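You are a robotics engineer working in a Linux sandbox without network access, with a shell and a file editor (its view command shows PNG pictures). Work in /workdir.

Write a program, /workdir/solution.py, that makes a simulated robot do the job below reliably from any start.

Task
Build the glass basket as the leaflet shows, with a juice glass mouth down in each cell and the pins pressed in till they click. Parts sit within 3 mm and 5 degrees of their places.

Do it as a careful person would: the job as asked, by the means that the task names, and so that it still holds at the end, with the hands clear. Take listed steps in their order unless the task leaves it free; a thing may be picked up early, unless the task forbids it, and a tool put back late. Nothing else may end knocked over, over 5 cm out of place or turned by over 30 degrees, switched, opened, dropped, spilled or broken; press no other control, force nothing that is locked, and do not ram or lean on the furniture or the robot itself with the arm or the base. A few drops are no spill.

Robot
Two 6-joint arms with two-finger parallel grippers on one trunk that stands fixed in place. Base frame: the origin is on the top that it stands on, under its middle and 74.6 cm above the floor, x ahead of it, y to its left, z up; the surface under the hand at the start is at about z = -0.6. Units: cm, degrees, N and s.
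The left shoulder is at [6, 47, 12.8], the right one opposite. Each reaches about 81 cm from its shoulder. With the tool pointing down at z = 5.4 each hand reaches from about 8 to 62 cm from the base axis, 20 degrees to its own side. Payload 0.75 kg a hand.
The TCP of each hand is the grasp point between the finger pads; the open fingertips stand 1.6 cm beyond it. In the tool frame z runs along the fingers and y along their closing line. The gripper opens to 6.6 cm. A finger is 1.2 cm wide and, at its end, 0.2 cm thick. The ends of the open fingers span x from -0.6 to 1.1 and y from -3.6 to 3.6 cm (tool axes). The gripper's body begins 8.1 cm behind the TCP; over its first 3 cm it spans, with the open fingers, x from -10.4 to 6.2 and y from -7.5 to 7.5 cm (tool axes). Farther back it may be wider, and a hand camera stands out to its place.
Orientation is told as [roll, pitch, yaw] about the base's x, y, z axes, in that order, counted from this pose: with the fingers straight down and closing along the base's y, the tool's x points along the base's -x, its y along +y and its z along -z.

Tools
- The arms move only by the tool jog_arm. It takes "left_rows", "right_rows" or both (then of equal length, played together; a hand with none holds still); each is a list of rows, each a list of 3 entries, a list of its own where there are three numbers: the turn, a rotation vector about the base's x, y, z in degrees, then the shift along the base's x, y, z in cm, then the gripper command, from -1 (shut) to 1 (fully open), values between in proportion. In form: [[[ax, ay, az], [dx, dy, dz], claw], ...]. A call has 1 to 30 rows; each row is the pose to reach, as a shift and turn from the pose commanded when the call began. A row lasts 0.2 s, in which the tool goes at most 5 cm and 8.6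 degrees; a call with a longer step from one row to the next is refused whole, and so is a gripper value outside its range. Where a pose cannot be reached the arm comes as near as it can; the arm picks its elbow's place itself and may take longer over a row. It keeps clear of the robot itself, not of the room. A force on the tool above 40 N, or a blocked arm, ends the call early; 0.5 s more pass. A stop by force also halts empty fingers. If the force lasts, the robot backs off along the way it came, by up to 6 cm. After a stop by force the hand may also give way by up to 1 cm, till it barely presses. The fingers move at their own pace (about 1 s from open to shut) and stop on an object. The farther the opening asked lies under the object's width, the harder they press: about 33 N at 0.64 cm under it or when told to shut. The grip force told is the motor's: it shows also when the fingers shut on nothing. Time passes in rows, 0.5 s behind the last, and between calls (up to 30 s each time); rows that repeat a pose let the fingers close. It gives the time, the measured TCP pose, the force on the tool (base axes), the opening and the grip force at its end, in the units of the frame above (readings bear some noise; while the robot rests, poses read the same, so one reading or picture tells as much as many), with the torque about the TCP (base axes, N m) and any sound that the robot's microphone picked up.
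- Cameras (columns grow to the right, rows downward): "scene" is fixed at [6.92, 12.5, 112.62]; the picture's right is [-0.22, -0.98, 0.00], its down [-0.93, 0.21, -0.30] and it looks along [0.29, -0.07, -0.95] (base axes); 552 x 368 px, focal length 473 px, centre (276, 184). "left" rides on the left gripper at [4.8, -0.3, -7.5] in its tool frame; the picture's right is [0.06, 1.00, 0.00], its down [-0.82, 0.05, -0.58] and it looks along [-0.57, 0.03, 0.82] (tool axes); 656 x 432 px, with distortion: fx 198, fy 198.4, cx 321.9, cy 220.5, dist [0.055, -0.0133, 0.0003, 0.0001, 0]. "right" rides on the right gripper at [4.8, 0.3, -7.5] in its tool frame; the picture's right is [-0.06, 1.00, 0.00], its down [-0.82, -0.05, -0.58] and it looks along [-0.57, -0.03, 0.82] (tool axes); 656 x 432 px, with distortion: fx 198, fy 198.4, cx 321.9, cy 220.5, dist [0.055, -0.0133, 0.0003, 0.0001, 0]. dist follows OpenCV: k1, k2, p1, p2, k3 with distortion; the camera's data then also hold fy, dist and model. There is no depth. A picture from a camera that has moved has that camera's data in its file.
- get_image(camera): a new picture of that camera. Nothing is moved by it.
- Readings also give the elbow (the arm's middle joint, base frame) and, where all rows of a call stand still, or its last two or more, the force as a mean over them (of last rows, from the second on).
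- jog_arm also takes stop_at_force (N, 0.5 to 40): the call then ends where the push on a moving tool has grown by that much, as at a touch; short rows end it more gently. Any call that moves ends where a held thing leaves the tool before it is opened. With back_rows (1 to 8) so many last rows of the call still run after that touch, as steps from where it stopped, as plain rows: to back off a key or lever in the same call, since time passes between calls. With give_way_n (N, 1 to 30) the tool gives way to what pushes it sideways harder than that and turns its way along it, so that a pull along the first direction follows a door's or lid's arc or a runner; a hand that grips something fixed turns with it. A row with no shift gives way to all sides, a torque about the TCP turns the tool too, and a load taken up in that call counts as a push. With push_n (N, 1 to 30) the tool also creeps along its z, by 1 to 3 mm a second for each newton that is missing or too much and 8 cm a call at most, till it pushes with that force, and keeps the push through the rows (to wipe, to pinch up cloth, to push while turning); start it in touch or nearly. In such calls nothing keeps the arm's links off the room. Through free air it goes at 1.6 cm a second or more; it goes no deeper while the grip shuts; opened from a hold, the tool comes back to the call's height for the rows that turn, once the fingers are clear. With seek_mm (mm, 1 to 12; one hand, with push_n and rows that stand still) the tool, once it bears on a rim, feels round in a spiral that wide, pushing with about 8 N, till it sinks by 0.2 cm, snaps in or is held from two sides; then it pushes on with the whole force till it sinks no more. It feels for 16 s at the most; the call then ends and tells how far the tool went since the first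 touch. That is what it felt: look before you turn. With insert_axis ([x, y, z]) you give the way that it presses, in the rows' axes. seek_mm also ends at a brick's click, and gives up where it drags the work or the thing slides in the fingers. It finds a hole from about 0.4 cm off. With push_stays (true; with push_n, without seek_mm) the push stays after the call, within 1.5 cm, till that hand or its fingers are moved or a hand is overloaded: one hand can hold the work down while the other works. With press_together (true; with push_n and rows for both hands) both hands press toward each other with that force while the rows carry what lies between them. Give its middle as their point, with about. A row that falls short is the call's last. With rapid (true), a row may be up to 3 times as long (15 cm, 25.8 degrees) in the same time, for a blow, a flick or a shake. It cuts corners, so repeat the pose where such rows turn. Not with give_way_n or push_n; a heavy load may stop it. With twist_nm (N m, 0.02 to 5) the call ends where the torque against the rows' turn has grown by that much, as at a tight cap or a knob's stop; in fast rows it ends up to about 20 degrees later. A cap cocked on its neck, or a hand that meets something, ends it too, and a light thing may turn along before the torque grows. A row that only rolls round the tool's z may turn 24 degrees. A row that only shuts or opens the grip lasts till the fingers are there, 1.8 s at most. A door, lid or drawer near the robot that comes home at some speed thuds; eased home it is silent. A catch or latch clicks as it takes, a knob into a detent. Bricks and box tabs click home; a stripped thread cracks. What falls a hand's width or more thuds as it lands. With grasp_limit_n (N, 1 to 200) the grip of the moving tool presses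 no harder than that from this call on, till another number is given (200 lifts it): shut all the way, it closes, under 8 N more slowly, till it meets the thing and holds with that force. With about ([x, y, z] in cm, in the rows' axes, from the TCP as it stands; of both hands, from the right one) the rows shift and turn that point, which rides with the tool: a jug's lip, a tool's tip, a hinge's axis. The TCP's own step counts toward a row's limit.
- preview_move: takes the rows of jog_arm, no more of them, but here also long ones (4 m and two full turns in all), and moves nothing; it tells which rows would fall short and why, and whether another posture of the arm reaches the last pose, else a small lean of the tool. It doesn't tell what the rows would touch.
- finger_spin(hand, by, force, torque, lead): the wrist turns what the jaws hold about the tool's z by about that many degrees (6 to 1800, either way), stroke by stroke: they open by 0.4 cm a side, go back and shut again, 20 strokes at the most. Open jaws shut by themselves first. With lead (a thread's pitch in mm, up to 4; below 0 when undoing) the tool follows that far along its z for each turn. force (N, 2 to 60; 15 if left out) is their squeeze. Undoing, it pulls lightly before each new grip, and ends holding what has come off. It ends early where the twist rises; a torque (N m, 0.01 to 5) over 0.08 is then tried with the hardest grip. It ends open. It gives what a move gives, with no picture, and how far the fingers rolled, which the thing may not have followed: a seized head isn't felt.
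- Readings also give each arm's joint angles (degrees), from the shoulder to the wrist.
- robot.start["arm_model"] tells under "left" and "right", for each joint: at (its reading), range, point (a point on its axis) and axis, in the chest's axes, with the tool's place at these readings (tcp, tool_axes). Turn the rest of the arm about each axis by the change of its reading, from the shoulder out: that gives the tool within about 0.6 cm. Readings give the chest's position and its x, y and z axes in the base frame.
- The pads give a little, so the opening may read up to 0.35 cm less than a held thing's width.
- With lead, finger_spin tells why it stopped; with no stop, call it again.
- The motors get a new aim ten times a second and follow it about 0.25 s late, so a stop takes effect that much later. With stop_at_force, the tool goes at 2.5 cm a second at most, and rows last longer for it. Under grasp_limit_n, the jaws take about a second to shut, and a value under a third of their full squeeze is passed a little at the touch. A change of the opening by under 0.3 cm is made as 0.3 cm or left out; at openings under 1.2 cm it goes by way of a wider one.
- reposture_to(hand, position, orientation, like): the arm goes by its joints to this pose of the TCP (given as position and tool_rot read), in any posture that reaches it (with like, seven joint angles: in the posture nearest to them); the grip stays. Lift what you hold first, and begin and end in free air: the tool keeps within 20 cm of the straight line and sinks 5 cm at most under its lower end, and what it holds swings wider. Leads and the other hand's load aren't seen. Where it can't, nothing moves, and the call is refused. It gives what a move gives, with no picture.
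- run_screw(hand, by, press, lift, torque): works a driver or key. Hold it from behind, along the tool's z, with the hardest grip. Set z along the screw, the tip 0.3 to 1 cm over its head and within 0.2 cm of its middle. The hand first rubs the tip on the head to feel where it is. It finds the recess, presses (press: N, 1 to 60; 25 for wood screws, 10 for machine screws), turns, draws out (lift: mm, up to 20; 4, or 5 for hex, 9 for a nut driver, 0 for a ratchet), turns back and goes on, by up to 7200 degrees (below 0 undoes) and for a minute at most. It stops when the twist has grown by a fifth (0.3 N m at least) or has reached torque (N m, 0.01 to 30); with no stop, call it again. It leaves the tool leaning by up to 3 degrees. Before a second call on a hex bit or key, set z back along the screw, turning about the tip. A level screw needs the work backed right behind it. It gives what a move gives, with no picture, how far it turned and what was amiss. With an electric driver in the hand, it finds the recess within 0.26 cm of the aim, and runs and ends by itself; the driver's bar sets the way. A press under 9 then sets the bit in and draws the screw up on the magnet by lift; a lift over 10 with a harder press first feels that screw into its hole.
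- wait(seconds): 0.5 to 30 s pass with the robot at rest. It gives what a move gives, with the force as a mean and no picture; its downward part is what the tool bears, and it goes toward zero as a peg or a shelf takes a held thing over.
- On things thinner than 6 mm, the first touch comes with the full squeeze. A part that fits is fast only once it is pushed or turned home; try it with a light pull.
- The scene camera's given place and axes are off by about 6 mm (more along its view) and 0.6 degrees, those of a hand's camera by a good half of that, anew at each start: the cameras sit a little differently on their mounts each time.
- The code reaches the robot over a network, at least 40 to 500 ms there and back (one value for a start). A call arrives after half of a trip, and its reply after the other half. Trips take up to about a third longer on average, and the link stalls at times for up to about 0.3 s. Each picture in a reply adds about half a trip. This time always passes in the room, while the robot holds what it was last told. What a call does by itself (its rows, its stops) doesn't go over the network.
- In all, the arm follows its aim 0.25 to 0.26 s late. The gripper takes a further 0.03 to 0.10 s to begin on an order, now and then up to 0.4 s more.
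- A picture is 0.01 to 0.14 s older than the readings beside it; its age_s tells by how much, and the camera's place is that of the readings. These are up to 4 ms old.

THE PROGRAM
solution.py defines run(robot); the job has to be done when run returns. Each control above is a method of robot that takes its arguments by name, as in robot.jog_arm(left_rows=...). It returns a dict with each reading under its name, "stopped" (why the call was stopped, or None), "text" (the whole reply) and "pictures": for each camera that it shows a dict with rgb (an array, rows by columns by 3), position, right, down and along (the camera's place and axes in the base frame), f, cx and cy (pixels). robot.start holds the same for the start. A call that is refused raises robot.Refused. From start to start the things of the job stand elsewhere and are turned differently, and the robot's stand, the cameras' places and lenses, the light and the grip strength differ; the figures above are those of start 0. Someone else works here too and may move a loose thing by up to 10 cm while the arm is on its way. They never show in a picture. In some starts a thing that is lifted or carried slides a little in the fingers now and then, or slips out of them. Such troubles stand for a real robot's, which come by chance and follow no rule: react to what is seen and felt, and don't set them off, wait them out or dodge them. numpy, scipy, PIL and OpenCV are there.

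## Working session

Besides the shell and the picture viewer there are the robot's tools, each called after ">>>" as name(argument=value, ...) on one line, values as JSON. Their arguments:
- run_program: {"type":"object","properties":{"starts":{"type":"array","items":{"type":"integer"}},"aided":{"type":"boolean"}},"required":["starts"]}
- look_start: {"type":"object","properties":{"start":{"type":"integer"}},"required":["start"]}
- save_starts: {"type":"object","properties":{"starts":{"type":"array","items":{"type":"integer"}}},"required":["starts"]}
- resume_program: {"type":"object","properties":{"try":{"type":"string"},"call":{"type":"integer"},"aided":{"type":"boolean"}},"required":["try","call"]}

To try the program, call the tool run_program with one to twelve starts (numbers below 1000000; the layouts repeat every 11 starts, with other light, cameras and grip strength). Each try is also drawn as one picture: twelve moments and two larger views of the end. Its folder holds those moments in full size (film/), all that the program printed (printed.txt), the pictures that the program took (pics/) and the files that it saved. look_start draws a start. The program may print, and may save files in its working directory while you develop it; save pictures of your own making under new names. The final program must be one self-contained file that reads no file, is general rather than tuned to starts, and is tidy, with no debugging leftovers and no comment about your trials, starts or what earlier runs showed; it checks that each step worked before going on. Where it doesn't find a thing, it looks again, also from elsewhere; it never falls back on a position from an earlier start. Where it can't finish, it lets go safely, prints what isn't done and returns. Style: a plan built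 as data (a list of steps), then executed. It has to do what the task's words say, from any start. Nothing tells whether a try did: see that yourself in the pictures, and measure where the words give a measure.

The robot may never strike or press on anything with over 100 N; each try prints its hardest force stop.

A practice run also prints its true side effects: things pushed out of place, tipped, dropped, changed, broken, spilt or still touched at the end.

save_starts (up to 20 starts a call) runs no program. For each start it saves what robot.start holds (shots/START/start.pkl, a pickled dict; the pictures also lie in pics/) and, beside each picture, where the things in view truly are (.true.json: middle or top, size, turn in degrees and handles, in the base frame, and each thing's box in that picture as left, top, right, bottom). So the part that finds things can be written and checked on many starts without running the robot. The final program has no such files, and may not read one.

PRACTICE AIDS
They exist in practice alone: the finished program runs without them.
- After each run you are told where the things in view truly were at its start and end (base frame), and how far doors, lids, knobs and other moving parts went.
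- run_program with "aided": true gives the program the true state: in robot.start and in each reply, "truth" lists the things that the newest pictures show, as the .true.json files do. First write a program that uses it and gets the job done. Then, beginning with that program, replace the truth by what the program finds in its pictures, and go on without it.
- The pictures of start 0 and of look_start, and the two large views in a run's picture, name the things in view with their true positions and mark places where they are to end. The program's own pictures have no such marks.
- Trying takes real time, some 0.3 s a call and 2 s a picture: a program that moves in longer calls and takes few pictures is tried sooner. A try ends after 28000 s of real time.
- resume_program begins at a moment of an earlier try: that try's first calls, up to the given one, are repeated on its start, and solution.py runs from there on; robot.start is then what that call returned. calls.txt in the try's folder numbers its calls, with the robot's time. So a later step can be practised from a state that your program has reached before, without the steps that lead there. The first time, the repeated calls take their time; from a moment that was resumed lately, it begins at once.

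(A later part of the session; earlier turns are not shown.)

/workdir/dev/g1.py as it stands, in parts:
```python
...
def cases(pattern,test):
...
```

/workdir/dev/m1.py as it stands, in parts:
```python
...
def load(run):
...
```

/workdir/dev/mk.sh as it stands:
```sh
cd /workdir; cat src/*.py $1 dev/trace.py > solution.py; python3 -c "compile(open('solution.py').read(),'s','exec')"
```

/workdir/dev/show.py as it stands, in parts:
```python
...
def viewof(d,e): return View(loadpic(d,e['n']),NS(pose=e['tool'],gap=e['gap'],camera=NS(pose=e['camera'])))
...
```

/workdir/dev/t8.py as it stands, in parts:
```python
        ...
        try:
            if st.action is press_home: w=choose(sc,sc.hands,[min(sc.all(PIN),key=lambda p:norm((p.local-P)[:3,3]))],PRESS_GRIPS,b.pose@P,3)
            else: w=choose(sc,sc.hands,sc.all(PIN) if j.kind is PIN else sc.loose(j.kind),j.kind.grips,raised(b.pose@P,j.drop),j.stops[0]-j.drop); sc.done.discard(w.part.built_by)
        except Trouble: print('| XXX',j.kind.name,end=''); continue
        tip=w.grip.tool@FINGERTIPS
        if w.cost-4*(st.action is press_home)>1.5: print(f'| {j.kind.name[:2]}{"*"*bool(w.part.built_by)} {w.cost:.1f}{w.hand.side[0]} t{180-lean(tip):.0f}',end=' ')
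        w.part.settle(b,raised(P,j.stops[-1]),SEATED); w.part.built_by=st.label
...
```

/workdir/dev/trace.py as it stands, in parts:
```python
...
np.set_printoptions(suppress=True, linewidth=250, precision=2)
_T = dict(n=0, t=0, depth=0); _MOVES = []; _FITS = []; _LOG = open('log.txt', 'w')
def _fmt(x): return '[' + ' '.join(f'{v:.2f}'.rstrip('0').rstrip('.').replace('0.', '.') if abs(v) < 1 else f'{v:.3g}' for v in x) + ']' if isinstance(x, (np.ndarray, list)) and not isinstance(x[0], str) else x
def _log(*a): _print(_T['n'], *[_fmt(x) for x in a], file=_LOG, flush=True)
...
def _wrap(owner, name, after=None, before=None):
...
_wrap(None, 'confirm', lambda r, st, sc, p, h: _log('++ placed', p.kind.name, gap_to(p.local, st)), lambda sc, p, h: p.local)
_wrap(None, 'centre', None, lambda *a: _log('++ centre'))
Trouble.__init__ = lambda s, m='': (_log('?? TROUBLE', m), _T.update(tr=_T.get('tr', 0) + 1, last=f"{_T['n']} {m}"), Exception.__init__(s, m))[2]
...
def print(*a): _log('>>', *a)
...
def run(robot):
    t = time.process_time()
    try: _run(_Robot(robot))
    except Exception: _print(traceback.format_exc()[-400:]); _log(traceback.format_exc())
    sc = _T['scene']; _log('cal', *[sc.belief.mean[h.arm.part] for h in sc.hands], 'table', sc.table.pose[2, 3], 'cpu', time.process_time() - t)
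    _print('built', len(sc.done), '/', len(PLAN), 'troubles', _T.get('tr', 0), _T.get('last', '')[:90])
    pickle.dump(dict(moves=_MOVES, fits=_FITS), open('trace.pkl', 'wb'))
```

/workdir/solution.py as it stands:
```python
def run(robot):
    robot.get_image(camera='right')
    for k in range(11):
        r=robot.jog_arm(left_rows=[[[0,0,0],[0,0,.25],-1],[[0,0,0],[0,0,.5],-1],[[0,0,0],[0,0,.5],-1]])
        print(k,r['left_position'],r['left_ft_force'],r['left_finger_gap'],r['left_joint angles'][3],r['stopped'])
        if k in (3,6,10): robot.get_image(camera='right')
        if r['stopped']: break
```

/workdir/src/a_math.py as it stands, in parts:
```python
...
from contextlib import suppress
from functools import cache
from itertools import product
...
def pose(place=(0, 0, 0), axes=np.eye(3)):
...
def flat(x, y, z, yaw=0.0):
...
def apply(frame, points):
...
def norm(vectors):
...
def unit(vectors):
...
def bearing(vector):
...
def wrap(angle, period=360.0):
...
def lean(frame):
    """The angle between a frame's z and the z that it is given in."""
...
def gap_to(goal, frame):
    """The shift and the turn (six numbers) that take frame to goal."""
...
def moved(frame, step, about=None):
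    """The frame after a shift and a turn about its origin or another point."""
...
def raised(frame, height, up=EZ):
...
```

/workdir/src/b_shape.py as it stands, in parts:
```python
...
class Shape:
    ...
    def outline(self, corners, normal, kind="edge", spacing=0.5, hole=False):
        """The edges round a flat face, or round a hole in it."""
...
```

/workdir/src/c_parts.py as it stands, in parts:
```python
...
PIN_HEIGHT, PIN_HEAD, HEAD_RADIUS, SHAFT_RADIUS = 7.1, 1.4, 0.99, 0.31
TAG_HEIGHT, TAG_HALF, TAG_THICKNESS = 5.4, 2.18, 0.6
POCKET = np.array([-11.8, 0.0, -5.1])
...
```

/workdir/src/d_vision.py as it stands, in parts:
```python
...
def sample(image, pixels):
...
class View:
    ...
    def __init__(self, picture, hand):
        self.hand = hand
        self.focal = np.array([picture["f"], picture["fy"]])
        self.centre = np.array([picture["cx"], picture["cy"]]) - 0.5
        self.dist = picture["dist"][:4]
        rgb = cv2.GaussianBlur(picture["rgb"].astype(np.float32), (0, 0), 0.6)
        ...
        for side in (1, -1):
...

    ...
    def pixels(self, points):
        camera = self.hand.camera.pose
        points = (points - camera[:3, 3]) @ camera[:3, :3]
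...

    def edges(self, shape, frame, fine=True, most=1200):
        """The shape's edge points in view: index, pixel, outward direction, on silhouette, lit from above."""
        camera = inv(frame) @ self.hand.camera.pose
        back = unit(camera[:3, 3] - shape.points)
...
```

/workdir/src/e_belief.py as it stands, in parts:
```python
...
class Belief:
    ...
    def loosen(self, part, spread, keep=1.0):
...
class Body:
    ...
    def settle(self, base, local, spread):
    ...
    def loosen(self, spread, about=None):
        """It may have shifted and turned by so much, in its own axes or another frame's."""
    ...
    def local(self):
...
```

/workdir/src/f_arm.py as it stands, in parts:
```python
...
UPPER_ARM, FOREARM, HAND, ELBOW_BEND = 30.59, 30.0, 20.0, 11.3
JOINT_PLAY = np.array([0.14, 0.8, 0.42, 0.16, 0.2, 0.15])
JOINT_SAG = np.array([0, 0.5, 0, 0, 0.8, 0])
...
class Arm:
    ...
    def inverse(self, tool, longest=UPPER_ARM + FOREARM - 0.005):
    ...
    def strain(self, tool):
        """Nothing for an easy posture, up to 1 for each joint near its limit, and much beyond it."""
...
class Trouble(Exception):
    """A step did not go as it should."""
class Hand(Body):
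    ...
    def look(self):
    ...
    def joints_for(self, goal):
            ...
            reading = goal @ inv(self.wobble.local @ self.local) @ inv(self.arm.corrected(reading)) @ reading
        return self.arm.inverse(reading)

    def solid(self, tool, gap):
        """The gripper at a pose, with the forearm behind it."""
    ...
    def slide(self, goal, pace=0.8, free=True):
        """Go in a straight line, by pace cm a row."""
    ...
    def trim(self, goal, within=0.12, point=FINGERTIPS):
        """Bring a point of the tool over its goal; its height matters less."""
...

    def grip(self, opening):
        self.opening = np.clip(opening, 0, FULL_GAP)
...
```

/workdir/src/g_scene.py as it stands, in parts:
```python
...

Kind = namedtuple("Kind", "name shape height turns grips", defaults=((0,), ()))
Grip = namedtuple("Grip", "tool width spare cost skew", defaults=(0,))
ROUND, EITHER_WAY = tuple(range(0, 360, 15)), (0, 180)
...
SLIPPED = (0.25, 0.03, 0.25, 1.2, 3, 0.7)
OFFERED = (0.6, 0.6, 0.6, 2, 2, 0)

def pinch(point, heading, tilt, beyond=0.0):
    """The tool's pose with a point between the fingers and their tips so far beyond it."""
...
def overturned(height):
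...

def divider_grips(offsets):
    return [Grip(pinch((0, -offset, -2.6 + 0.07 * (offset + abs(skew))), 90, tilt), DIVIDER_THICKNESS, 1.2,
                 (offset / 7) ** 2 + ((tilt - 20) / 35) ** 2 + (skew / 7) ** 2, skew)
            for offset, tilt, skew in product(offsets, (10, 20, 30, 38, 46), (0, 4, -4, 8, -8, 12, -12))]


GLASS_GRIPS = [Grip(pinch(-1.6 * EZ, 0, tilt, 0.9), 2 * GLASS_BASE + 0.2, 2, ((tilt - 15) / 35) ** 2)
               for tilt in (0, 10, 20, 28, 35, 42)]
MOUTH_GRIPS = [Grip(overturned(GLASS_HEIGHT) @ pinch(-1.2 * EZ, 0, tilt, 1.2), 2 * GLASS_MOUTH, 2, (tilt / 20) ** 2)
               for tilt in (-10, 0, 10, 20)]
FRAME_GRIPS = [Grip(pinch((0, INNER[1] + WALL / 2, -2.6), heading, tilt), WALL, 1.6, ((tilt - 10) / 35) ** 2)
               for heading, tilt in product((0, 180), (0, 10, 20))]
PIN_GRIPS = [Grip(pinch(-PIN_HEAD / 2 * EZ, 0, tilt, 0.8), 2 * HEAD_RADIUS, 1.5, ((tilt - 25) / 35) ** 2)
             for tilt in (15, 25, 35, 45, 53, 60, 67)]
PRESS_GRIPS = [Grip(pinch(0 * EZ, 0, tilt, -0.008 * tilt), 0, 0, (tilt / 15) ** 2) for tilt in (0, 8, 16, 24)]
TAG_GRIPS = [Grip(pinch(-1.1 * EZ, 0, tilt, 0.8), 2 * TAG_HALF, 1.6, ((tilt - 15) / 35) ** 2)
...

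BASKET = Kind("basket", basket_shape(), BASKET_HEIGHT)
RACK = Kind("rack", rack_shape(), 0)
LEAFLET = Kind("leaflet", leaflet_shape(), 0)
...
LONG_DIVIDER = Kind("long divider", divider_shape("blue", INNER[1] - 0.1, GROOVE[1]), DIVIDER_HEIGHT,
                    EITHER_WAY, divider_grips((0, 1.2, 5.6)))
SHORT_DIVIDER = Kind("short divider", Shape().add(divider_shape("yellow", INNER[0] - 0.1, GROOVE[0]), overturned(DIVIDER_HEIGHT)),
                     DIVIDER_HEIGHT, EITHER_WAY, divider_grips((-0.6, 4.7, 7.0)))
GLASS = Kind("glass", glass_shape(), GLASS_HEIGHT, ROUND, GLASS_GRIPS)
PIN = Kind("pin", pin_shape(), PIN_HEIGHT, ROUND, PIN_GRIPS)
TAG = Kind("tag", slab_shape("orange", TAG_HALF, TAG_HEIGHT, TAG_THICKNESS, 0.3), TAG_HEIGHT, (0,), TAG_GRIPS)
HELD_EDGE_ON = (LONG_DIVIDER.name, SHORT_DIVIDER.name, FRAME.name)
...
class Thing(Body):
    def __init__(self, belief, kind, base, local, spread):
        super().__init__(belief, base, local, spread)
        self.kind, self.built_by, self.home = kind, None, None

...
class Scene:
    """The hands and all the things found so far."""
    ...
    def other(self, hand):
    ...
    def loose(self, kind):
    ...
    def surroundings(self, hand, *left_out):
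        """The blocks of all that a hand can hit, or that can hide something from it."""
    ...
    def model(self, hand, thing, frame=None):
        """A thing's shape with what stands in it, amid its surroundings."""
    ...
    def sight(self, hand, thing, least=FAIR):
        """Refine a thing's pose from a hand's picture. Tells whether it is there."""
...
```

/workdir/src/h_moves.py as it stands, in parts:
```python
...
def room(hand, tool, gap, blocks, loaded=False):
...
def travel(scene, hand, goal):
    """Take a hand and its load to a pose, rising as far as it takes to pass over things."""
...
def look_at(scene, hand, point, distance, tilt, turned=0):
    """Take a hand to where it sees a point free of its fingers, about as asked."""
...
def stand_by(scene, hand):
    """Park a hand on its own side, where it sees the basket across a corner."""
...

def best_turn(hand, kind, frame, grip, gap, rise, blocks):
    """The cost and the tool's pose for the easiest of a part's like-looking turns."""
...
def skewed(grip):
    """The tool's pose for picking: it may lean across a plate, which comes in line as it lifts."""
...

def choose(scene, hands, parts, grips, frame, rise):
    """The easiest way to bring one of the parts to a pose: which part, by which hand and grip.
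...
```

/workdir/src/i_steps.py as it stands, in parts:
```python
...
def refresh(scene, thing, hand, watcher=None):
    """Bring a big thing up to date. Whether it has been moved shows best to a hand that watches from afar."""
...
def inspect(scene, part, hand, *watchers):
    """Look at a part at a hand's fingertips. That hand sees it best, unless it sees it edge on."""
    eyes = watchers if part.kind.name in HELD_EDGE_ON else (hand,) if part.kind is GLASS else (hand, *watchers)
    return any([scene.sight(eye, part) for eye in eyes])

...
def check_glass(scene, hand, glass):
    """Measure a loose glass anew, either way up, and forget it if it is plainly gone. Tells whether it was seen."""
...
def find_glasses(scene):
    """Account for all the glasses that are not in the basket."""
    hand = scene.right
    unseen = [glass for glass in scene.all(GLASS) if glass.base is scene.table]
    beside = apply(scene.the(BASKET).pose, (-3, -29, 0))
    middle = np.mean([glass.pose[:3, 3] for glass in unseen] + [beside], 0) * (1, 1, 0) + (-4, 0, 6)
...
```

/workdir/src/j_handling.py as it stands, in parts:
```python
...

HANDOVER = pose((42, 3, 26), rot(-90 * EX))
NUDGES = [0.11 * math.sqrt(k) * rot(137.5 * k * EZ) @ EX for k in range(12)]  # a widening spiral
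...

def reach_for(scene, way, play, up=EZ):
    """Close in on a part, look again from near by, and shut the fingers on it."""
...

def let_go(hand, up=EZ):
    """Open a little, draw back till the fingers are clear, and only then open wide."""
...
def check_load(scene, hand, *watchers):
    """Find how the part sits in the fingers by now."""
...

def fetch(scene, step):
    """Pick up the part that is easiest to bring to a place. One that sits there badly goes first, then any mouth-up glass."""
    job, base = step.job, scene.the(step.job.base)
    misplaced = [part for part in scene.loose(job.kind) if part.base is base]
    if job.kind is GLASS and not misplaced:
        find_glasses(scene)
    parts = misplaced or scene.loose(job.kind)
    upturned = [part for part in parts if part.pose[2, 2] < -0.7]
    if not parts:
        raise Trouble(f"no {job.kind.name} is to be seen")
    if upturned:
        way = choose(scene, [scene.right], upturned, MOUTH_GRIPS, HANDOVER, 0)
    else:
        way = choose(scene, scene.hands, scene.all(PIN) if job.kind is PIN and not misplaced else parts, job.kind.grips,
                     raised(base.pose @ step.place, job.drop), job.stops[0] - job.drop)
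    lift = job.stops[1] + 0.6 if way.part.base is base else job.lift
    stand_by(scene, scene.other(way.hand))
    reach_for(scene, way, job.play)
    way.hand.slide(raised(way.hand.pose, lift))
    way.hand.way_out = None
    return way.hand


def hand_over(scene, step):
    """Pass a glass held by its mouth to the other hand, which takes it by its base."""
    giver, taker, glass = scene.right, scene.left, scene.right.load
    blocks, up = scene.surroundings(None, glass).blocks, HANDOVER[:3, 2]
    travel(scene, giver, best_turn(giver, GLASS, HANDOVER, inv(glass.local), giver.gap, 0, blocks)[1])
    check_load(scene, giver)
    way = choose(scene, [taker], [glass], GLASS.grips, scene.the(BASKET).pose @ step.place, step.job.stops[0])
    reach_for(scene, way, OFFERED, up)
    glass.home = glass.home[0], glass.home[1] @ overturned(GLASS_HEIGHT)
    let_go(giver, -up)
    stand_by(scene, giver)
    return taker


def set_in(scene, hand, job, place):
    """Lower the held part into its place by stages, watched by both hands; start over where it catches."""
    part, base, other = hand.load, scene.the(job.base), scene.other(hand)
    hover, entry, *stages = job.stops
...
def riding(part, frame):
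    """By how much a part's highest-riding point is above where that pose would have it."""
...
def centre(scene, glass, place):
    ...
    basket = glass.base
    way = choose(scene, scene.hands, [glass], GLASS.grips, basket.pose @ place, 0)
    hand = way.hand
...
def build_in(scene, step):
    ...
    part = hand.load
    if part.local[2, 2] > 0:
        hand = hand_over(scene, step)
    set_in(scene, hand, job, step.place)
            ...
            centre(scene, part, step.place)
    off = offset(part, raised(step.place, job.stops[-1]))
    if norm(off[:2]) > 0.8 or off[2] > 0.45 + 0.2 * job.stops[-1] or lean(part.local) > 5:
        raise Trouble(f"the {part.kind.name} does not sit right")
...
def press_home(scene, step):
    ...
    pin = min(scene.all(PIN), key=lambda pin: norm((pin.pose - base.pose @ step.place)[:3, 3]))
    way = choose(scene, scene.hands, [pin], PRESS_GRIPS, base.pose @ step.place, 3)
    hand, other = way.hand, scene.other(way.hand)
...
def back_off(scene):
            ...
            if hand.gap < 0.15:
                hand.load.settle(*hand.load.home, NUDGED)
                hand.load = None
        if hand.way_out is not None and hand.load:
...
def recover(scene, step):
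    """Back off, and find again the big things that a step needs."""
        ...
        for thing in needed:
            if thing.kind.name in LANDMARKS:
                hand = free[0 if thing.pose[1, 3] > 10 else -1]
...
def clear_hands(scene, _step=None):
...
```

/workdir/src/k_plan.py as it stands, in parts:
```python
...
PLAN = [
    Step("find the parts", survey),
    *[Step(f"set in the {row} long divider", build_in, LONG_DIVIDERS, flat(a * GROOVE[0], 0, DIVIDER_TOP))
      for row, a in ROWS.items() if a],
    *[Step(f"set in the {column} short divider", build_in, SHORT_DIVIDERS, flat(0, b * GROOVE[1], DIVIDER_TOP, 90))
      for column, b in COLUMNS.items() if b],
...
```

View /workdir/v/a.png

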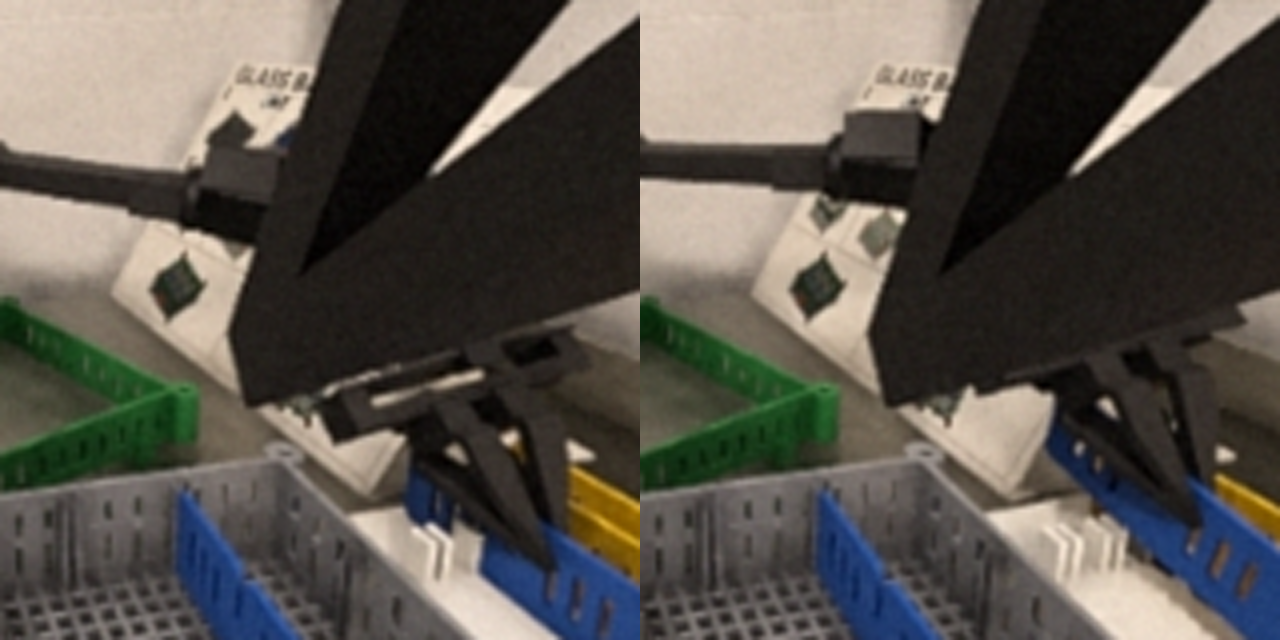

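```bash
cd /workdir
cat > dev/p4.py <<'E'
from g1 import *
ims=[]
for r in ('015_start13','015_start18','015_start21'):
    C=list(cases(r,lambda e:e['kind']=='tag'))
    for d,e in (C[0],C[1],C[-1]):
        v=viewof(d,e); P=e['pose']; z=np.arange(.6,-6,-.03); s=np.arange(2.4,-2.4,-.033)
        px=v.pixels(apply(P,z[:,None,None]*EZ+s[None,:,None]*EY-.3*EX)); ims.append(np.dstack([sample(v.rgb[...,c],px) for c in (2,1,0)]))
top=np.hstack(ims); ims=[]
# any view of the back
for d,e in cases('015*',lambda e:e['kind']=='frame' and e['side']=='left'):
    P=[P for k,P in e['all'] if k=='tag'][0]
    if P[0,3]<40 and P[2,3]>10.5 and len(ims)<9:
        v=viewof(d,e); px=v.pixels(apply(P,z[:,None,None]*EZ-s[None,:,None]*EY+.3*EX)); ims.append(np.dstack([sample(v.rgb[...,c],px) for c in (2,1,0)]))
cv2.imwrite('v/a.png',np.vstack([top,np.hstack((ims*9)[:9])]).clip(0,255).astype(np.uint8))
E
python3 dev/p4.py
```

```text
(no output)
```

View /workdir/v/a.png

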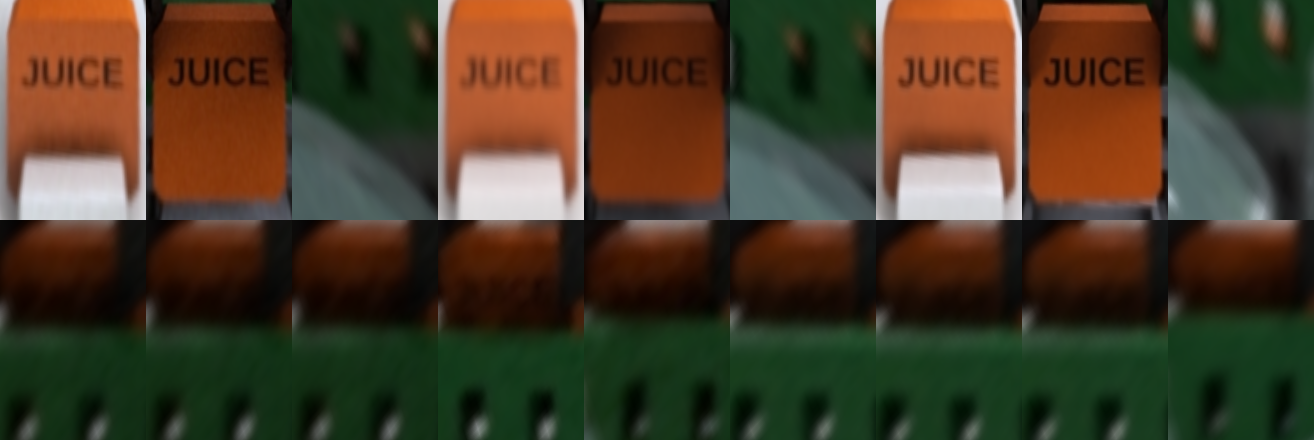

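```bash
cd /workdir && mv src/k_plan.py src/l_plan.py && mv src/j_handling.py src/k_handling.py && cat > src/j_hunt.py <<'E'


# ---------------------------------------------------------------- finding a part that has fallen

HUES = {"red": (0, 11), "orange": (22, 11), "yellow": (48, 13), "green": (135, 22), "blue": (215, 18), "glass": (175, 28)}
FALLEN = np.array([0.2, 0.2, 0.2, 1.5, 1.5, 1.5])
Still = namedtuple("Still", "pose")


def thinned(values, most):
    return values[np.random.default_rng(0).permutation(len(values))[:most]]


class Trace:
    """The patches of a part's colour in one picture, leaving out the parts of its kind that are accounted for."""

    def __init__(self, scene, hand, part):
        self.view = view = copy(hand.look())
        view.camera = Still(hand.camera.pose)
        colour, blind = part.kind.shape.colours[0], (view.clear == 0).astype(np.uint8)
        for thing in scene.all(part.kind):
            if thing is not part:
                hull = cv2.convexHull(view.pixels(apply(thing.pose, thing.kind.shape.points)).astype(np.int32))
                cv2.polylines(cv2.fillConvexPoly(blind, hull, 1), [hull], True, 1, 8)
        hue, depth, value = np.moveaxis(cv2.cvtColor(view.rgb, cv2.COLOR_RGB2HSV), -1, 0)
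        vivid = (view.map("tint") > 0.18) & (depth < 0.4) if colour == "glass" else (depth > 0.35) & (value > 25)
        patches = vivid & (np.abs(wrap(hue - HUES[colour][0])) < HUES[colour][1]) & (blind == 0)
        patches = cv2.medianBlur(patches.astype(np.uint8), 3)
        self.labels = cv2.connectedComponents(patches)[1]
        self.away = cv2.distanceTransform(1 - (patches | blind), cv2.DIST_L2, 3)
        self.border = patches > cv2.erode(patches, None)
        self.outline = np.zeros((0, 2), np.float32)

    def labels_at(self, points):
        column, row = np.clip(self.view.pixels(points) + 1.5, 0, np.add(self.labels.shape[::-1], 1)).astype(int).T
        return np.pad(self.labels, 1)[row, column]

    def keep(self, points):
        """Take the patches on which these points lie to be the part's."""
        own = self.border & np.isin(self.labels, self.labels_at(points))
        self.outline = thinned(np.argwhere(own)[:, ::-1], 50).astype(np.float32)

    def misfit(self, clouds):
        """For each cloud of points, how far it lies off the patches, and their outline off it."""
        pixels = self.view.pixels(clouds).astype(np.float32)
        squares = ((pixels ** 2).sum(2, keepdims=True) - 2 * pixels @ self.outline.T).min(1) + (self.outline ** 2).sum(1)
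        return np.log1p(sample(self.away, pixels) ** 2 / 4).mean(1) + np.log1p(np.abs(squares) / 9).sum(1) / 50


def likely_poses(traces, shape, spots, floor):
    """Poses in which a shape covers its patches: the best of many that touch the spots, bettered by chance steps."""
    chance, middle = np.random.default_rng(0), shape.points.mean(0)
    points = thinned(shape.points, 200) - middle

    def misfit(places, axes):
        clouds = points @ axes.transpose(0, 2, 1) + places[:, None]
        return sum(trace.misfit(clouds) for trace in traces) + np.maximum(floor - clouds[..., 2].min(1), 0) / 2

    def bettered(place, turn):
        for size in np.geomspace(1, 0.03, 24):
            steps = size * chance.normal(size=(48, 6)) * (chance.random((48, 6)) < 0.6) * np.linspace(0, 1, 48)[:, None]
            places, axes = place + 2.5 * steps[:, :3], Rotation.from_rotvec(0.5 * steps[:, 3:]).as_matrix() @ turn
            misfits = misfit(places, axes)
            place, turn = places[misfits.argmin()], axes[misfits.argmin()]
        return misfits.min(), pose(place, turn) @ pose(-middle)

    found = []
    for _ in range(20):
        axes = Rotation.from_quat(chance.normal(size=(400, 4))).as_matrix()
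        places = chance.choice(spots, 400) - (axes @ chance.choice(points, 400)[..., None])[..., 0]
        places[::2] = spots.mean(0)
        best = misfit(places, axes).argmin()
        found.append(bettered(places[best], axes[best]))
    return [frame for _, frame in sorted(found, key=lambda entry: entry[0])[:6]]


def lettering(view, frame):
    """How much darker the tag is where its word should be than at its other end."""
    rows = [[(0, y, -depth) for y in np.linspace(-1.5, 1.5, 20)] for depth in (TAG_WORD, TAG_HEIGHT - TAG_WORD)]
    pixels = view.pixels(apply(frame, rows))
    word, blank = sample(view.map("orange"), pixels).mean(1)
    return np.clip(blank - word, -0.2, 0.2) * sample(view.clear, pixels).min()


def polished(scene, hand, part, views, frame):
    """Draw a pose onto the edges in several pictures. Returns how well it meets them, and the pose."""
    covariance = np.diag(3 * FALLEN) ** 2
    for reaches in (WIDE_REACHES[1:], CLOSE_REACHES):
        merits = []
        for view in views:
            fit = view.fit(scene.model(hand, part, frame), frame, covariance, np.zeros(6), reaches)
            frame = fit.pose
            covariance = np.linalg.inv(np.linalg.inv(covariance) + fit.information) + np.diag(WOBBLE) ** 2
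            merits.append(fit.score * min(1, fit.count / 25) + (lettering(view, frame) if part.kind is TAG else 0))
    return np.mean(sorted(merits)[1:]), frame


def hunt(scene, part):
    """Find a part round where it was last seen, however it lies, by its colour in pictures from several sides."""
    hand = scene.left if part.lost[1] > 0 else scene.right
    kind, floor = part.kind, scene.table.pose[2, 3]
    stand_by(scene, scene.other(hand))
    for distance, swing in ((24, 35), (32, -25)):
        traces, middle = [], np.r_[part.lost[:2], floor + 3]
        for tilt, turn in ((25, -swing), (0, 0), (40, 0), (25, swing)):
            look_at(scene, hand, middle, distance + 8 * (kind is FRAME), tilt, turn)
            refresh(scene, scene.the(RACK), hand)
            traces.append(Trace(scene, hand, part))
        spots = np.mgrid[-22:22:0.4, -22:22:0.4, -2.8:13:0.4].reshape(3, -1).T + middle
        spots = spots[sum(trace.labels_at(spots) > 0 for trace in traces) > 1]
        for trace in traces:
            spots = thinned(spots, 30000)
            spots = spots[sample(trace.away, trace.view.pixels(spots)) < 3] if len(spots) else spots
        if len(spots) < 5:
            continue
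        for trace in traces:
            trace.keep(spots)
        guesses = [frame @ flip for frame in likely_poses(traces, kind.shape, spots, floor)
                   for flip in (np.eye(4), overturned(kind.height))]
        merit, frame = max((polished(scene, hand, part, [trace.view for trace in traces], guess)
                            for guess in guesses + [part.pose]), key=lambda entry: entry[0])
        if merit > FAIR:
            if kind.turns is ROUND:
                frame = frame @ flat(0, 0, 0, bearing(frame[2]))
            part.put(scene.table, frame, FALLEN)
            part.lost = None
            return
    raise Trouble(f"the {kind.name} is not to be found")
E
cat > /tmp/e3.py <<'E'
import sys; sys.path.insert(0,'dev'); from ed import *
sub('a','from functools','from copy import copy\nfrom functools')
sub('c','TAG_HEIGHT, TAG_HALF, TAG_THICKNESS = 5.4, 2.18, 0.6','TAG_HEIGHT, TAG_HALF, TAG_THICKNESS, TAG_WORD = 5.4, 2.18, 0.6, 1.55')
sub('d','self.hand = hand','self.camera = hand.camera')
sub('d','camera = self.hand.camera.pose','camera = self.camera.pose')
sub('d','inv(frame) @ self.hand.camera.pose','inv(frame) @ self.camera.pose')
sub('f','''        return self.arm.inverse(reading)

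    def solid''','''        return self.arm.inverse(reading, LONGEST_REACH)

    def solid''')
sub('f','JOINT_PLAY =','LONGEST_REACH, EASY_REACH = 60.2, 58.5\nJOINT_PLAY =')
sub('h','58.5','EASY_REACH')
sub('f','''    def grip(self''','''    def rise(self, height):
        """Go straight up; where the load holds the soft arm back, pull on till it has come free."""
        goal = raised(self.pose, height)
        for extra in (0, 1.5, 2.5, 3.5):
            self.slide(raised(goal, extra), free=False)
            if self.pose[2, 3] > goal[2, 3] + (0.6 if extra else -0.5):
                break
        self.way_out = None

    def grip(self''')
sub('g','''"name shape height turns grips", defaults=((0,), ()))''','''"name shape height turns grips makeshifts", defaults=((0,), (), ()))''')
cut('g','def divider_grips','FRAME_GRIPS','''def divider_grips(offsets):
    return [Grip(pinch((0, -offset, -2.6 + 0.07 * (offset + abs(skew))), 90, tilt), DIVIDER_THICKNESS, 1.2,
                 (offset / 7) ** 2 + ((tilt - 20) / 35) ** 2 + (skew / 5) ** 2, skew)
            for offset, tilt, skew in product(offsets, (10, 20, 30, 38, 46, 54), range(-9, 10, 3))]


def makeshifts(sites, width, beyond):
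    """Grips from either side of a part that lies, across the y of each site. They only serve to hand it over."""
    return [Grip(site @ pinch(0 * EZ, heading, side * (90 + slant), beyond - 0.005 * abs(slant)), width, 2, 2 + (slant / 25) ** 2)
            for site, heading, side, slant in product(sites, (0, 180), (1, -1), range(-45, 46, 15))]


GLASS_GRIPS = [Grip(pinch(-1.6 * EZ, 0, tilt, 0.9), 2 * GLASS_BASE + 0.2, 2, ((tilt - 15) / 35) ** 2)
               for tilt in (0, 10, 20, 28, 35, 42)]
''')
sub('g','''
BASKET = Kind''','''BY_MOUTH = [Grip(overturned(GLASS_HEIGHT) @ pinch(-1.2 * EZ, 0, tilt, 1.2), 2 * GLASS_MOUTH, 2, (tilt / 20) ** 2)
            for tilt in (-10, 0, 10, 20)]
BY_WAIST = makeshifts([pose(-6 * EZ)], GLASS_BASE + GLASS_MOUTH + 0.15, 0.9)
BY_EDGES = makeshifts([pose((0, y, -DIVIDER_HEIGHT / 2), rot(90 * EX)) for y in (-6, -1.8, 1.8, 6)], DIVIDER_HEIGHT, 0.2)
BY_SHAFT = makeshifts([pose(-3.8 * EZ)], 2 * SHAFT_RADIUS, 0.55)
BY_FOOT = makeshifts([pose(-4 * EZ)], 2 * TAG_HALF, 0.3)

BASKET = Kind''')
sub('g','divider_grips((0, 1.2, 5.6)))','divider_grips((0, 1.2, 5.6)), BY_EDGES)')
sub('g','divider_grips((-0.6, 4.7, 7.0)))','divider_grips((-0.6, 1.2, 4.7, 7.0)), BY_EDGES)')
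sub('g','ROUND, GLASS_GRIPS)','ROUND, GLASS_GRIPS, BY_MOUTH + BY_WAIST)')
sub('g','ROUND, PIN_GRIPS)','ROUND, PIN_GRIPS, BY_SHAFT)')
sub('g','(0,), TAG_GRIPS)','(0,), TAG_GRIPS, BY_FOOT)')
sub('g','OFFERED = (0.6, 0.6, 0.6, 2, 2, 0)','OFFERED = (0.6, 0.6, 0.6, 2, 2, 2)')
sub('g','self.kind, self.built_by, self.home = kind, None, None','''self.kind, self.built_by, self.home, self.lost, self.makeshift = kind, None, None, None, False''')
sub('g','for heading, tilt in product((0, 180), (0, 10, 20))]','for heading, tilt in product((0, 180), (-15, 0, 10, 20, 35))]')
sub('h','def best_turn(hand, kind,','def best_turn(hand, kind,')
cut('h','def choose(',None,'''def placings(scene, hand, part, grips, frame, rise):
    """The grips, each with what it costs to bring the part down to a pose by it."""
    blocks = scene.surroundings(None, part).blocks
    unwatched = 4 * (part.kind is LONG_DIVIDER and hand is scene.right)  # the left lookout sees it edge on
    return [grip._replace(cost=grip.cost + unwatched + best_turn(hand, part.kind, frame, grip.tool, grip.width + 0.7, rise, blocks)[0])
            for grip in grips]


def picking(hand, part, grips, frame, blocks):
    """The easiest way for a hand to take a part at a pose."""
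    best = Way(IMPOSSIBLE)
    for grip in sorted(grips, key=lambda grip: grip.cost):
        if grip.cost < best.cost:
            cost, tool = best_turn(hand, part.kind, frame, skewed(grip), min(FULL_GAP, grip.width + grip.spare), 3.4, blocks)
            cost += grip.cost + 4 * bool(part.built_by)
            if cost < best.cost:
                best = Way(cost, hand, part, grip, inv(frame) @ tool)
    return best


def choose(scene, parts, grips, frame, rise):
    """The easiest way to bring one of the parts to a pose: which part, by which hand and grip.

    A part that is built in already comes last; it serves where no hand reaches both the rack and the pose.
    """
    ways = []
    for hand in scene.hands:
        direct = placings(scene, hand, parts[0], grips, frame, rise)
        ways += [picking(hand, part, direct + list(part.kind.makeshifts) * (lean(part.pose) > 30), part.pose,
                         scene.surroundings(None, part).blocks) for part in parts]
    best = min(ways, key=lambda way: way.cost)
    if best.hand is None:
        raise Trouble(f"no hand can bring a {parts[0].kind.name} to its place")
    return best
''')
sub('g','Grip = namedtuple("Grip", "tool width spare cost skew", defaults=(0,))','Grip = namedtuple("Grip", "tool width spare cost skew makeshift", defaults=(0, False))')
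sub('g','''width, 2, 2 + (slant / 25) ** 2)
''','''width, 2,
                 2 + (slant / 25) ** 2, makeshift=True)
''')
sub('g','(tilt / 20) ** 2)','(tilt / 20) ** 2, makeshift=True)')
cut('k','HANDOVER = ','NUDGES','''MEETINGS = list(product(((42, 3, 26), (34, -3, 23)), (0, 40, -40), (0, 45)))  # place, swing and rise of an offered part
''')
cut('k','def reach_for','def let_go','''def reach_for(scene, way, play):
    """Close in on a part, look again from near by, and shut the fingers on it."""
    hand, part, grip = way.hand, way.part, way.grip
    held = way.tool @ inv(skewed(grip)) @ grip.tool
    across = (part.pose @ held)[:3, 1]
    up = part.pose[:3, 2] if part.base in scene.hands else unit(EZ - across[2] * across)
    depth = min(3.4, ((apply(part.pose, part.kind.shape.points) - (part.pose @ held @ FINGERTIPS)[:3, 3]) @ up).max())
    travel(scene, hand, raised(part.pose @ way.tool, depth + 2.5, up))
    if part.base in scene.things:
        refresh(scene, part.base, hand)
    part.loosen(play, part.foot)
    expected = part.pose
    if part.kind is GLASS and part.base is scene.table and abs(expected[2, 2]) > 0.99:
        seen = check_glass(scene, hand, part) and lean(inv(expected) @ part.pose) < 90
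    else:
        seen = scene.sight(hand, part, SURE if part.kind is FRAME else FAIR)
        part.lost = None if seen or part.base in scene.hands else expected[:3, 3]
    if not seen:
        raise Trouble(f"the {part.kind.name} is not where it was")
    goal, hand.way_out = part.pose @ way.tool, up
    if part.base in scene.things:  # the fingers will right it in its seat
        goal = pose(goal[:3, 3], expected @ way.tool)
    if grip.width + grip.spare < FULL_GAP:
        hand.grip(grip.width + grip.spare)
    hand.trim(raised(goal, depth + 0.8, up), 0.2)
    if depth < 1.3:  # so flat that the tips have to touch what it lies on
        hand.slide(raised(goal, -0.4), 0.4, free=False)
    else:
        hand.slide(goal)
        hand.trim(goal)
    hand.grip(0)
    if abs(hand.gap - grip.width + 0.1) > 0.45 or hand.gap < 0.15:
        raise Trouble(f"the fingers missed the {part.kind.name}")
    if part.base not in scene.hands:
        part.home = part.base, part.local
    scene.done.discard(part.built_by)
    off = gap_to(inv(hand.pose) @ goal, np.eye(4)) * (1, 0, 1, 0, 1, 0)
    part.settle(hand, moved(np.eye(4), off) @ inv(held), np.zeros(6))
    hand.load, part.built_by, part.makeshift = part, None, grip.makeshift


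''')
cut('k','def fetch','def set_in','''def fetch(scene, step):
    """Pick up the part that is easiest to bring to a place. One that sits there badly goes first, then any that is not upright."""
    job, base = step.job, scene.the(step.job.base)
    for part in scene.loose(job.kind):
        if part.lost is not None:
            hunt(scene, part)
    misplaced = [part for part in scene.loose(job.kind) if part.base is base]
    if job.kind is GLASS and not misplaced:
        find_glasses(scene)
    parts = misplaced or [part for part in scene.loose(job.kind) if lean(part.pose) > 8]
    parts = parts or (scene.all(PIN) if job.kind is PIN else scene.loose(job.kind))
    if not parts:
        raise Trouble(f"no {job.kind.name} is to be seen")
    way = choose(scene, parts, job.kind.grips, raised(base.pose @ step.place, job.drop), job.stops[0] - job.drop)
    lift = job.stops[1] + 0.6 if way.part.base is base else job.lift
    stand_by(scene, scene.other(way.hand))
    reach_for(scene, way, job.play)
    way.hand.rise(lift)
    return way.hand


def hand_over(scene, giver, step):
    """Offer a part, top first, to the other hand, which takes it as it has to be held."""
    taker, part, job = scene.other(giver), giver.load, step.job
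    side, around = 1 if taker is scene.left else -1, scene.surroundings(None, part)
    grips = placings(scene, taker, part, [grip for grip in part.kind.grips if not grip.skew],
                     raised(scene.the(job.base).pose @ step.place, job.drop), job.stops[0] - job.drop)
    offers = []
    for rank, (place, swing, rise) in enumerate(MEETINGS):
        frame = pose(np.multiply(place, (1, side, 1)), rot(swing * EZ) @ rot(side * (rise - 90) * EX))
        tools = [frame @ flat(0, 0, 0, spin) @ inv(part.local) for spin in ROUND]
        offers += [(giver.arm.strain(tool) + (giver.arm.inverse(tool)[5] / 200) ** 2 + 0.5 * bool(rank), tool) for tool in tools]
    best, offer = Way(IMPOSSIBLE), None
    for cost, tool in sorted(offers, key=lambda entry: entry[0])[:80]:
        if cost + min(grip.cost for grip in grips) + 1 < best.cost and room(giver, tool, giver.gap, around.blocks, True) > 1:
            way = picking(taker, part, grips, tool @ part.local, giver.solid(tool, giver.gap + 1).add(around).blocks)
            if cost + way.cost < best.cost:
                best, offer = way._replace(cost=cost + way.cost), tool
    if offer is None:
        raise Trouble(f"the {part.kind.name} cannot be handed over")
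    travel(scene, giver, offer)
    check_load(scene, giver)
    reach_for(scene, best, OFFERED)
    let_go(giver, -giver.pose[:3, 2])
    stand_by(scene, giver)
    return taker


''')
sub('k','choose(scene, scene.hands, [glass],','choose(scene, [glass],')
sub('k','choose(scene, scene.hands, [pin],','choose(scene, [pin],')
sub('k','''    if part.local[2, 2] > 0:
        hand = hand_over(scene, step)''','''    if part.makeshift:
        hand = hand_over(scene, hand, step)''')
sub('k','''                hand.load.settle(*hand.load.home, NUDGED)
''','''                hand.load.lost = apply(hand.load.pose, hand.load.kind.shape.points.mean(0))
                hand.load.settle(*hand.load.home, NUDGED)
''')
sub('k','if thing.kind.name in LANDMARKS:','if thing.kind.name in LANDMARKS and thing.lost is None:')
sub('i','''    eyes = watchers if part.kind.name in HELD_EDGE_ON else (hand,) if part.kind is GLASS else (hand, *watchers)
''','''    eyes = (hand,) if part.kind is GLASS or part.makeshift else watchers if part.kind.name in HELD_EDGE_ON else (hand, *watchers)
''')
sub('k','''    off = offset(part, raised(step.place, job.stops[-1]))
    if norm(off[:2]) > 0.8 or off[2] > 0.45 + 0.2 * job.stops[-1] or lean(part.local) > 5:''','''    place, slack = raised(step.place, job.stops[-1]), 0.45 + 0.2 * job.stops[-1]
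    off = offset(part, place)
    if norm(off[:2]) > 0.8 or off[2] > slack or riding(part, part.base.pose @ place) > 2 * slack or lean(part.local) > 12:''')
sub('i','''if glass.base is scene.table]
    beside''','''if glass.base is scene.table and abs(glass.pose[2, 2]) > 0.99]
    beside''')
sub('dev/trace.py',"_wrap(None, 'centre'","""_wrap(None, 'polished', lambda r, st, *a: _T.setdefault('merits', []).append(r[0]))
_wrap(Trace, '__init__', lambda r, st, t, sc, h, p: _TRACES.append(dict(n=t.view.n, kind=p.kind.name, tool=h.pose, camera=h.camera.pose, gap=h.gap, lost=p.lost, home=p.pose, floor=sc.table.pose[2, 3], blocks=sc.surroundings(h, p).blocks, all=[(x.kind.name, x.pose) for x in sc.things if x is not p])))
_wrap(None, 'hunt', lambda r, st, sc, p: _log('>> hunted', p.kind.name, np.sort(_T.pop('merits'))[::-1][:8], 'at', p.pose[:3, 3], 'z', p.pose[:3, 2], 'x', p.pose[:3, 0]))
_wrap(None, 'reach_for', None, lambda sc, w, p: w.part.base in sc.hands and _log('== handover', f'{w.cost:.1f}', w.hand.side, 'tilt', round(180 - lean(w.grip.tool)), w.part.pose[:3, 3], w.part.pose[:3, 2]))
_wrap(None, 'centre'""")
sub('dev/trace.py','_FITS = [];','_FITS = []; _TRACES = [];')
sub('dev/trace.py','fits=_FITS)','fits=_FITS, traces=_TRACES)')
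sub('dev/t8.py','w=choose(sc,sc.hands,[min','w=choose(sc,[min')
sub('dev/t8.py','w=choose(sc,sc.hands,sc.all','w=choose(sc,sc.all')
sub('dev/t8.py',"t{180-lean(tip):.0f}',end","t{180-lean(tip):.0f} s{w.grip.skew}',end")
E
python3 /tmp/e3.py
cat > dev/drop.py <<'E'


# ==== dev: injected drops
_rng = None; _dropped = set(); _fetch = fetch
def fetch(scene, step):
    global _rng
    hand = _fetch(scene, step)
    _rng = _rng or np.random.default_rng(int(abs(scene.left.robot.start['pictures']['left']['rgb'].sum())) + SALT)
    if step.label in _dropped: return hand
    _dropped.add(step.label); part = hand.load
    way = unit((scene.the(BASKET).pose @ step.place - part.pose)[:3, 3] * (1, 1, 0))
    hand.slide(raised(hand.pose, 1.5 + 4 * (part.kind is FRAME)))
    turn = _rng.normal(size=3) * 5
    if part.kind is GLASS: turn = 22 * hand.pose[:3, 1] * _rng.choice([-1, 1]); way = way * .2
    hand.slide(moved(hand.pose, np.r_[way * _rng.uniform(0.5, 3.5) * (1 + 1.5 * (part.kind is FRAME)), turn]))
    print('DROP', part.kind.name)
    hand.grip(FULL_GAP); hand.slide(raised(hand.pose, 3 * (part.kind in (FRAME, GLASS)) + .5) @ pose(-2.5 * EZ))
    raise Trouble('dropped on purpose')
def run(robot):
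    scene, troubled = Scene(robot), False
    for step in [PLAN[k] for k in STEPS]:
        for attempt in range(4):
            try:
                if troubled: recover(scene, step)
                step.action(scene, step); scene.done.add(step.label); troubled = False; print('DONE', step.label); break
            except Trouble as trouble: troubled = True
        else:
            print('FAILED', step.label)
            with suppress(Trouble): clear_hands(scene)
            if any(h.load for h in scene.hands): return
            scene.things = [t for t in scene.things if t.kind.name in LANDMARKS or t.lost is None and (t.kind is not step.job.kind or abs(t.pose[2, 2]) > .98)]
SALT = 0; STEPS = [0, 1, 3, 5, 14, 15, 23]
E
sed -i 's/(part.kind in (FRAME, GLASS))/(part.kind is FRAME or part.kind is GLASS)/' dev/drop.py; python3 dev/t8.py 0 0 2>&1 | cut -c1-220 | tail -14; sh dev/mk.sh dev/drop.py
```

```text
0 | sh 1.6r t30 s0 | sh 2.3r t38 s-3 
1 | sh 4.1l t30 s9 | pi 2.3r t67 s0 
2 | lo 3.3l t38 s6 | sh 1.7r t46 s-3 
3 | sh 2.3r t38 s-3 
4 | sh 1.8l t38 s3 | sh 7.0r t46 s-9 | pi 2.5r t67 s0 
5 | sh 1.6r t30 s0 | sh 2.3r t38 s-3 
6 | sh 8.6r t54 s-9 
7 | sh 5.1l t46 s9 | sh 1.9r t38 s0 | pi 1.5r t60 s0 
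8 
9 | sh 2.4l t38 s6 | sh 2.0r t38 s0 | pi 1.7r t60 s0 
10 | sh 4.1r t46 s-3 
```

```bash
cd /workdir && python3 - <<'E'
import sys; sys.path.insert(0,'dev'); from ed import *
sub('g','(skew / 5) ** 2','(skew / 6) ** 2'); sub('g','range(-9, 10, 3)','range(-12, 13, 3)')
E
sh dev/mk.sh dev/drop.py
```

```text
(no output)
```

>>> run_program(starts=[0,1,3,8])

```text
start 0: the program ran to its end; ended at 1076 s after 492 calls; force stops 2, the hardest at 40 N; side effects: none; picture: runs/017_start0/film.png
truly, at the start (base frame, cm): 
truly, at the end (base frame, cm): glass basket middle [29.1, 0.1, 2.9], turned -91.0 degrees; long divider middle [44.7, -1.6, -0.4], turned -91.0 degrees; short divider middle [56.8, 1.8, 3.0], turned -101.0 degrees; long divider middle [56.1, 0.8, 3.0], turned -101.0 degrees; short divider middle [60.4, -0.2, 3.0], turned -101.0 degrees; juice glass middle [36.3, 7.7, 4.6], turned -47.0 degrees; juice glass middle [25.5, -29.4, 4.5], turned 91.0 degrees; juice glass middle [23.9, -40.5, 4.5], turned 95.0 degrees; juice glass middle [30.9, -22.9, 4.5], turned 95.0 degrees; juice glass middle [31.6, -31.3, 4.5], turned 95.0 degrees; juice glass middle [32.4, -39.8, 4.5], turned 95.0 degrees; juice glass middle [39.4, -22.2, 4.5], turned 95.0 degrees; juice glass middle [40.1, -30.6, 4.5], turned 95.0 degrees; juice glass middle [40.8, -39.1, 4.5], turned 95.0 degrees; basket extender middle [29.5, 0.1, 8.1], turned -91.0 degrees; basket tag middle [17.6, 0.4, 3.9], turned -91.0 degrees
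built 4 / 25 troubles 15 432 dropped on purpose

start 1: the program ran to its end; ended at 1044 s after 512 calls; force stops 1, the hardest at 41 N; side effects: none; picture: runs/017_start1/film.png
truly, at the start (base frame, cm): 
truly, at the end (base frame, cm): glass basket middle [32.0, 6.3, 3.2], turned -83.0 degrees; long divider middle [35.8, 6.7, 3.1], turned -83.0 degrees; short divider middle [51.4, 7.4, 3.3], turned -73.0 degrees; long divider middle [50.3, 5.8, 3.3], turned -76.0 degrees; short divider middle [32.0, 10.1, 3.1], turned 7.0 degrees; juice glass middle [26.6, -18.0, 4.8], turned 102.0 degrees; juice glass middle [38.1, 14.6, 4.9], turned -73.0 degrees; juice glass middle [28.7, -35.5, 5.2], turned 105.0 degrees; juice glass middle [34.9, -16.2, 4.8], turned 102.0 degrees; juice glass middle [36.7, -24.5, 4.8], turned 102.0 degrees; juice glass middle [38.5, -32.8, 4.8], turned 102.0 degrees; juice glass middle [43.1, -14.3, 4.8], turned 100.0 degrees; juice glass middle [45.0, -22.7, 4.8], turned 102.0 degrees; juice glass middle [46.8, -31.0, 4.8], turned 102.0 degrees; basket extender middle [32.4, 6.4, 8.4], turned -83.0 degrees; basket tag middle [50.0, -20.2, 1.0], turned -167.0 degrees
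built 5 / 25 troubles 14 507 the fingers missed the tag

start 3: the program ran to its end; ended at 894 s after 427 calls; force stops 6, the hardest at 151 N; side effects: none; picture: runs/017_start3/film.png
truly, at the start (base frame, cm): 
truly, at the end (base frame, cm): glass basket middle [26.7, 6.5, 3.2], turned -100.0 degrees; long divider middle [30.4, 5.8, 3.1], turned -100.0 degrees; short divider middle [27.8, 10.2, 2.9], turned -10.0 degrees; long divider middle [51.3, 4.9, 2.6], turned -94.0 degrees; short divider middle [57.3, 4.5, 2.6], turned -94.0 degrees; juice glass middle [19.0, -15.4, 4.1], turned 90.0 degrees; juice glass middle [35.0, 12.4, 4.6], turned -59.0 degrees; juice glass middle [19.5, -29.7, 4.1], turned 90.0 degrees; juice glass middle [28.1, -12.7, 4.1], turned 90.0 degrees; juice glass middle [28.0, -21.2, 4.1], turned 90.0 degrees; juice glass middle [28.0, -29.7, 4.1], turned 90.0 degrees; juice glass middle [36.6, -12.8, 4.1], turned 90.0 degrees; juice glass middle [36.5, -21.3, 4.1], turned 90.0 degrees; juice glass middle [36.5, -29.8, 4.1], turned 90.0 degrees; basket extender middle [27.1, 6.8, 8.4], turned -100.0 degrees; basket tag middle [42.5, -36.1, -0.7], turned 130.0 degrees
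built 5 / 25 troubles 12 423 stopped in row 1 (right hand): the force on the tool passed its limit at 46 N (the rea

start 8: the program ran to its end; ended at 991 s after 471 calls; force stops 4, the hardest at 48 N; side effects: none; picture: runs/017_start8/film.png
truly, at the start (base frame, cm): 
truly, at the end (base frame, cm): glass basket middle [24.3, 4.4, 2.7], turned -89.0 degrees; long divider middle [27.9, 4.4, 2.6], turned 91.0 degrees; short divider middle [53.0, 8.4, 2.8], turned -82.0 degrees; long divider middle [52.0, 8.4, 2.8], turned -82.0 degrees; short divider middle [57.9, 9.2, 2.8], turned -82.0 degrees; juice glass middle [30.9, 12.9, 4.4], turned -64.0 degrees; juice glass middle [25.5, -25.3, 4.3], turned 92.0 degrees; juice glass middle [25.7, -33.8, 4.3], turned 92.0 degrees; juice glass middle [33.7, -16.6, 4.3], turned 92.0 degrees; juice glass middle [34.0, -25.1, 4.3], turned 92.0 degrees; juice glass middle [34.2, -33.6, 4.3], turned 92.0 degrees; juice glass middle [42.2, -16.4, 4.3], turned 92.0 degrees; juice glass middle [42.5, -24.8, 4.3], turned 92.0 degrees; juice glass middle [42.7, -33.3, 4.3], turned 92.0 degrees; basket extender middle [24.7, 4.4, 7.9], turned -89.0 degrees; basket tag middle [12.9, 4.1, 3.7], turned -89.0 degrees
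built 5 / 25 troubles 15 408 dropped on purpose
```

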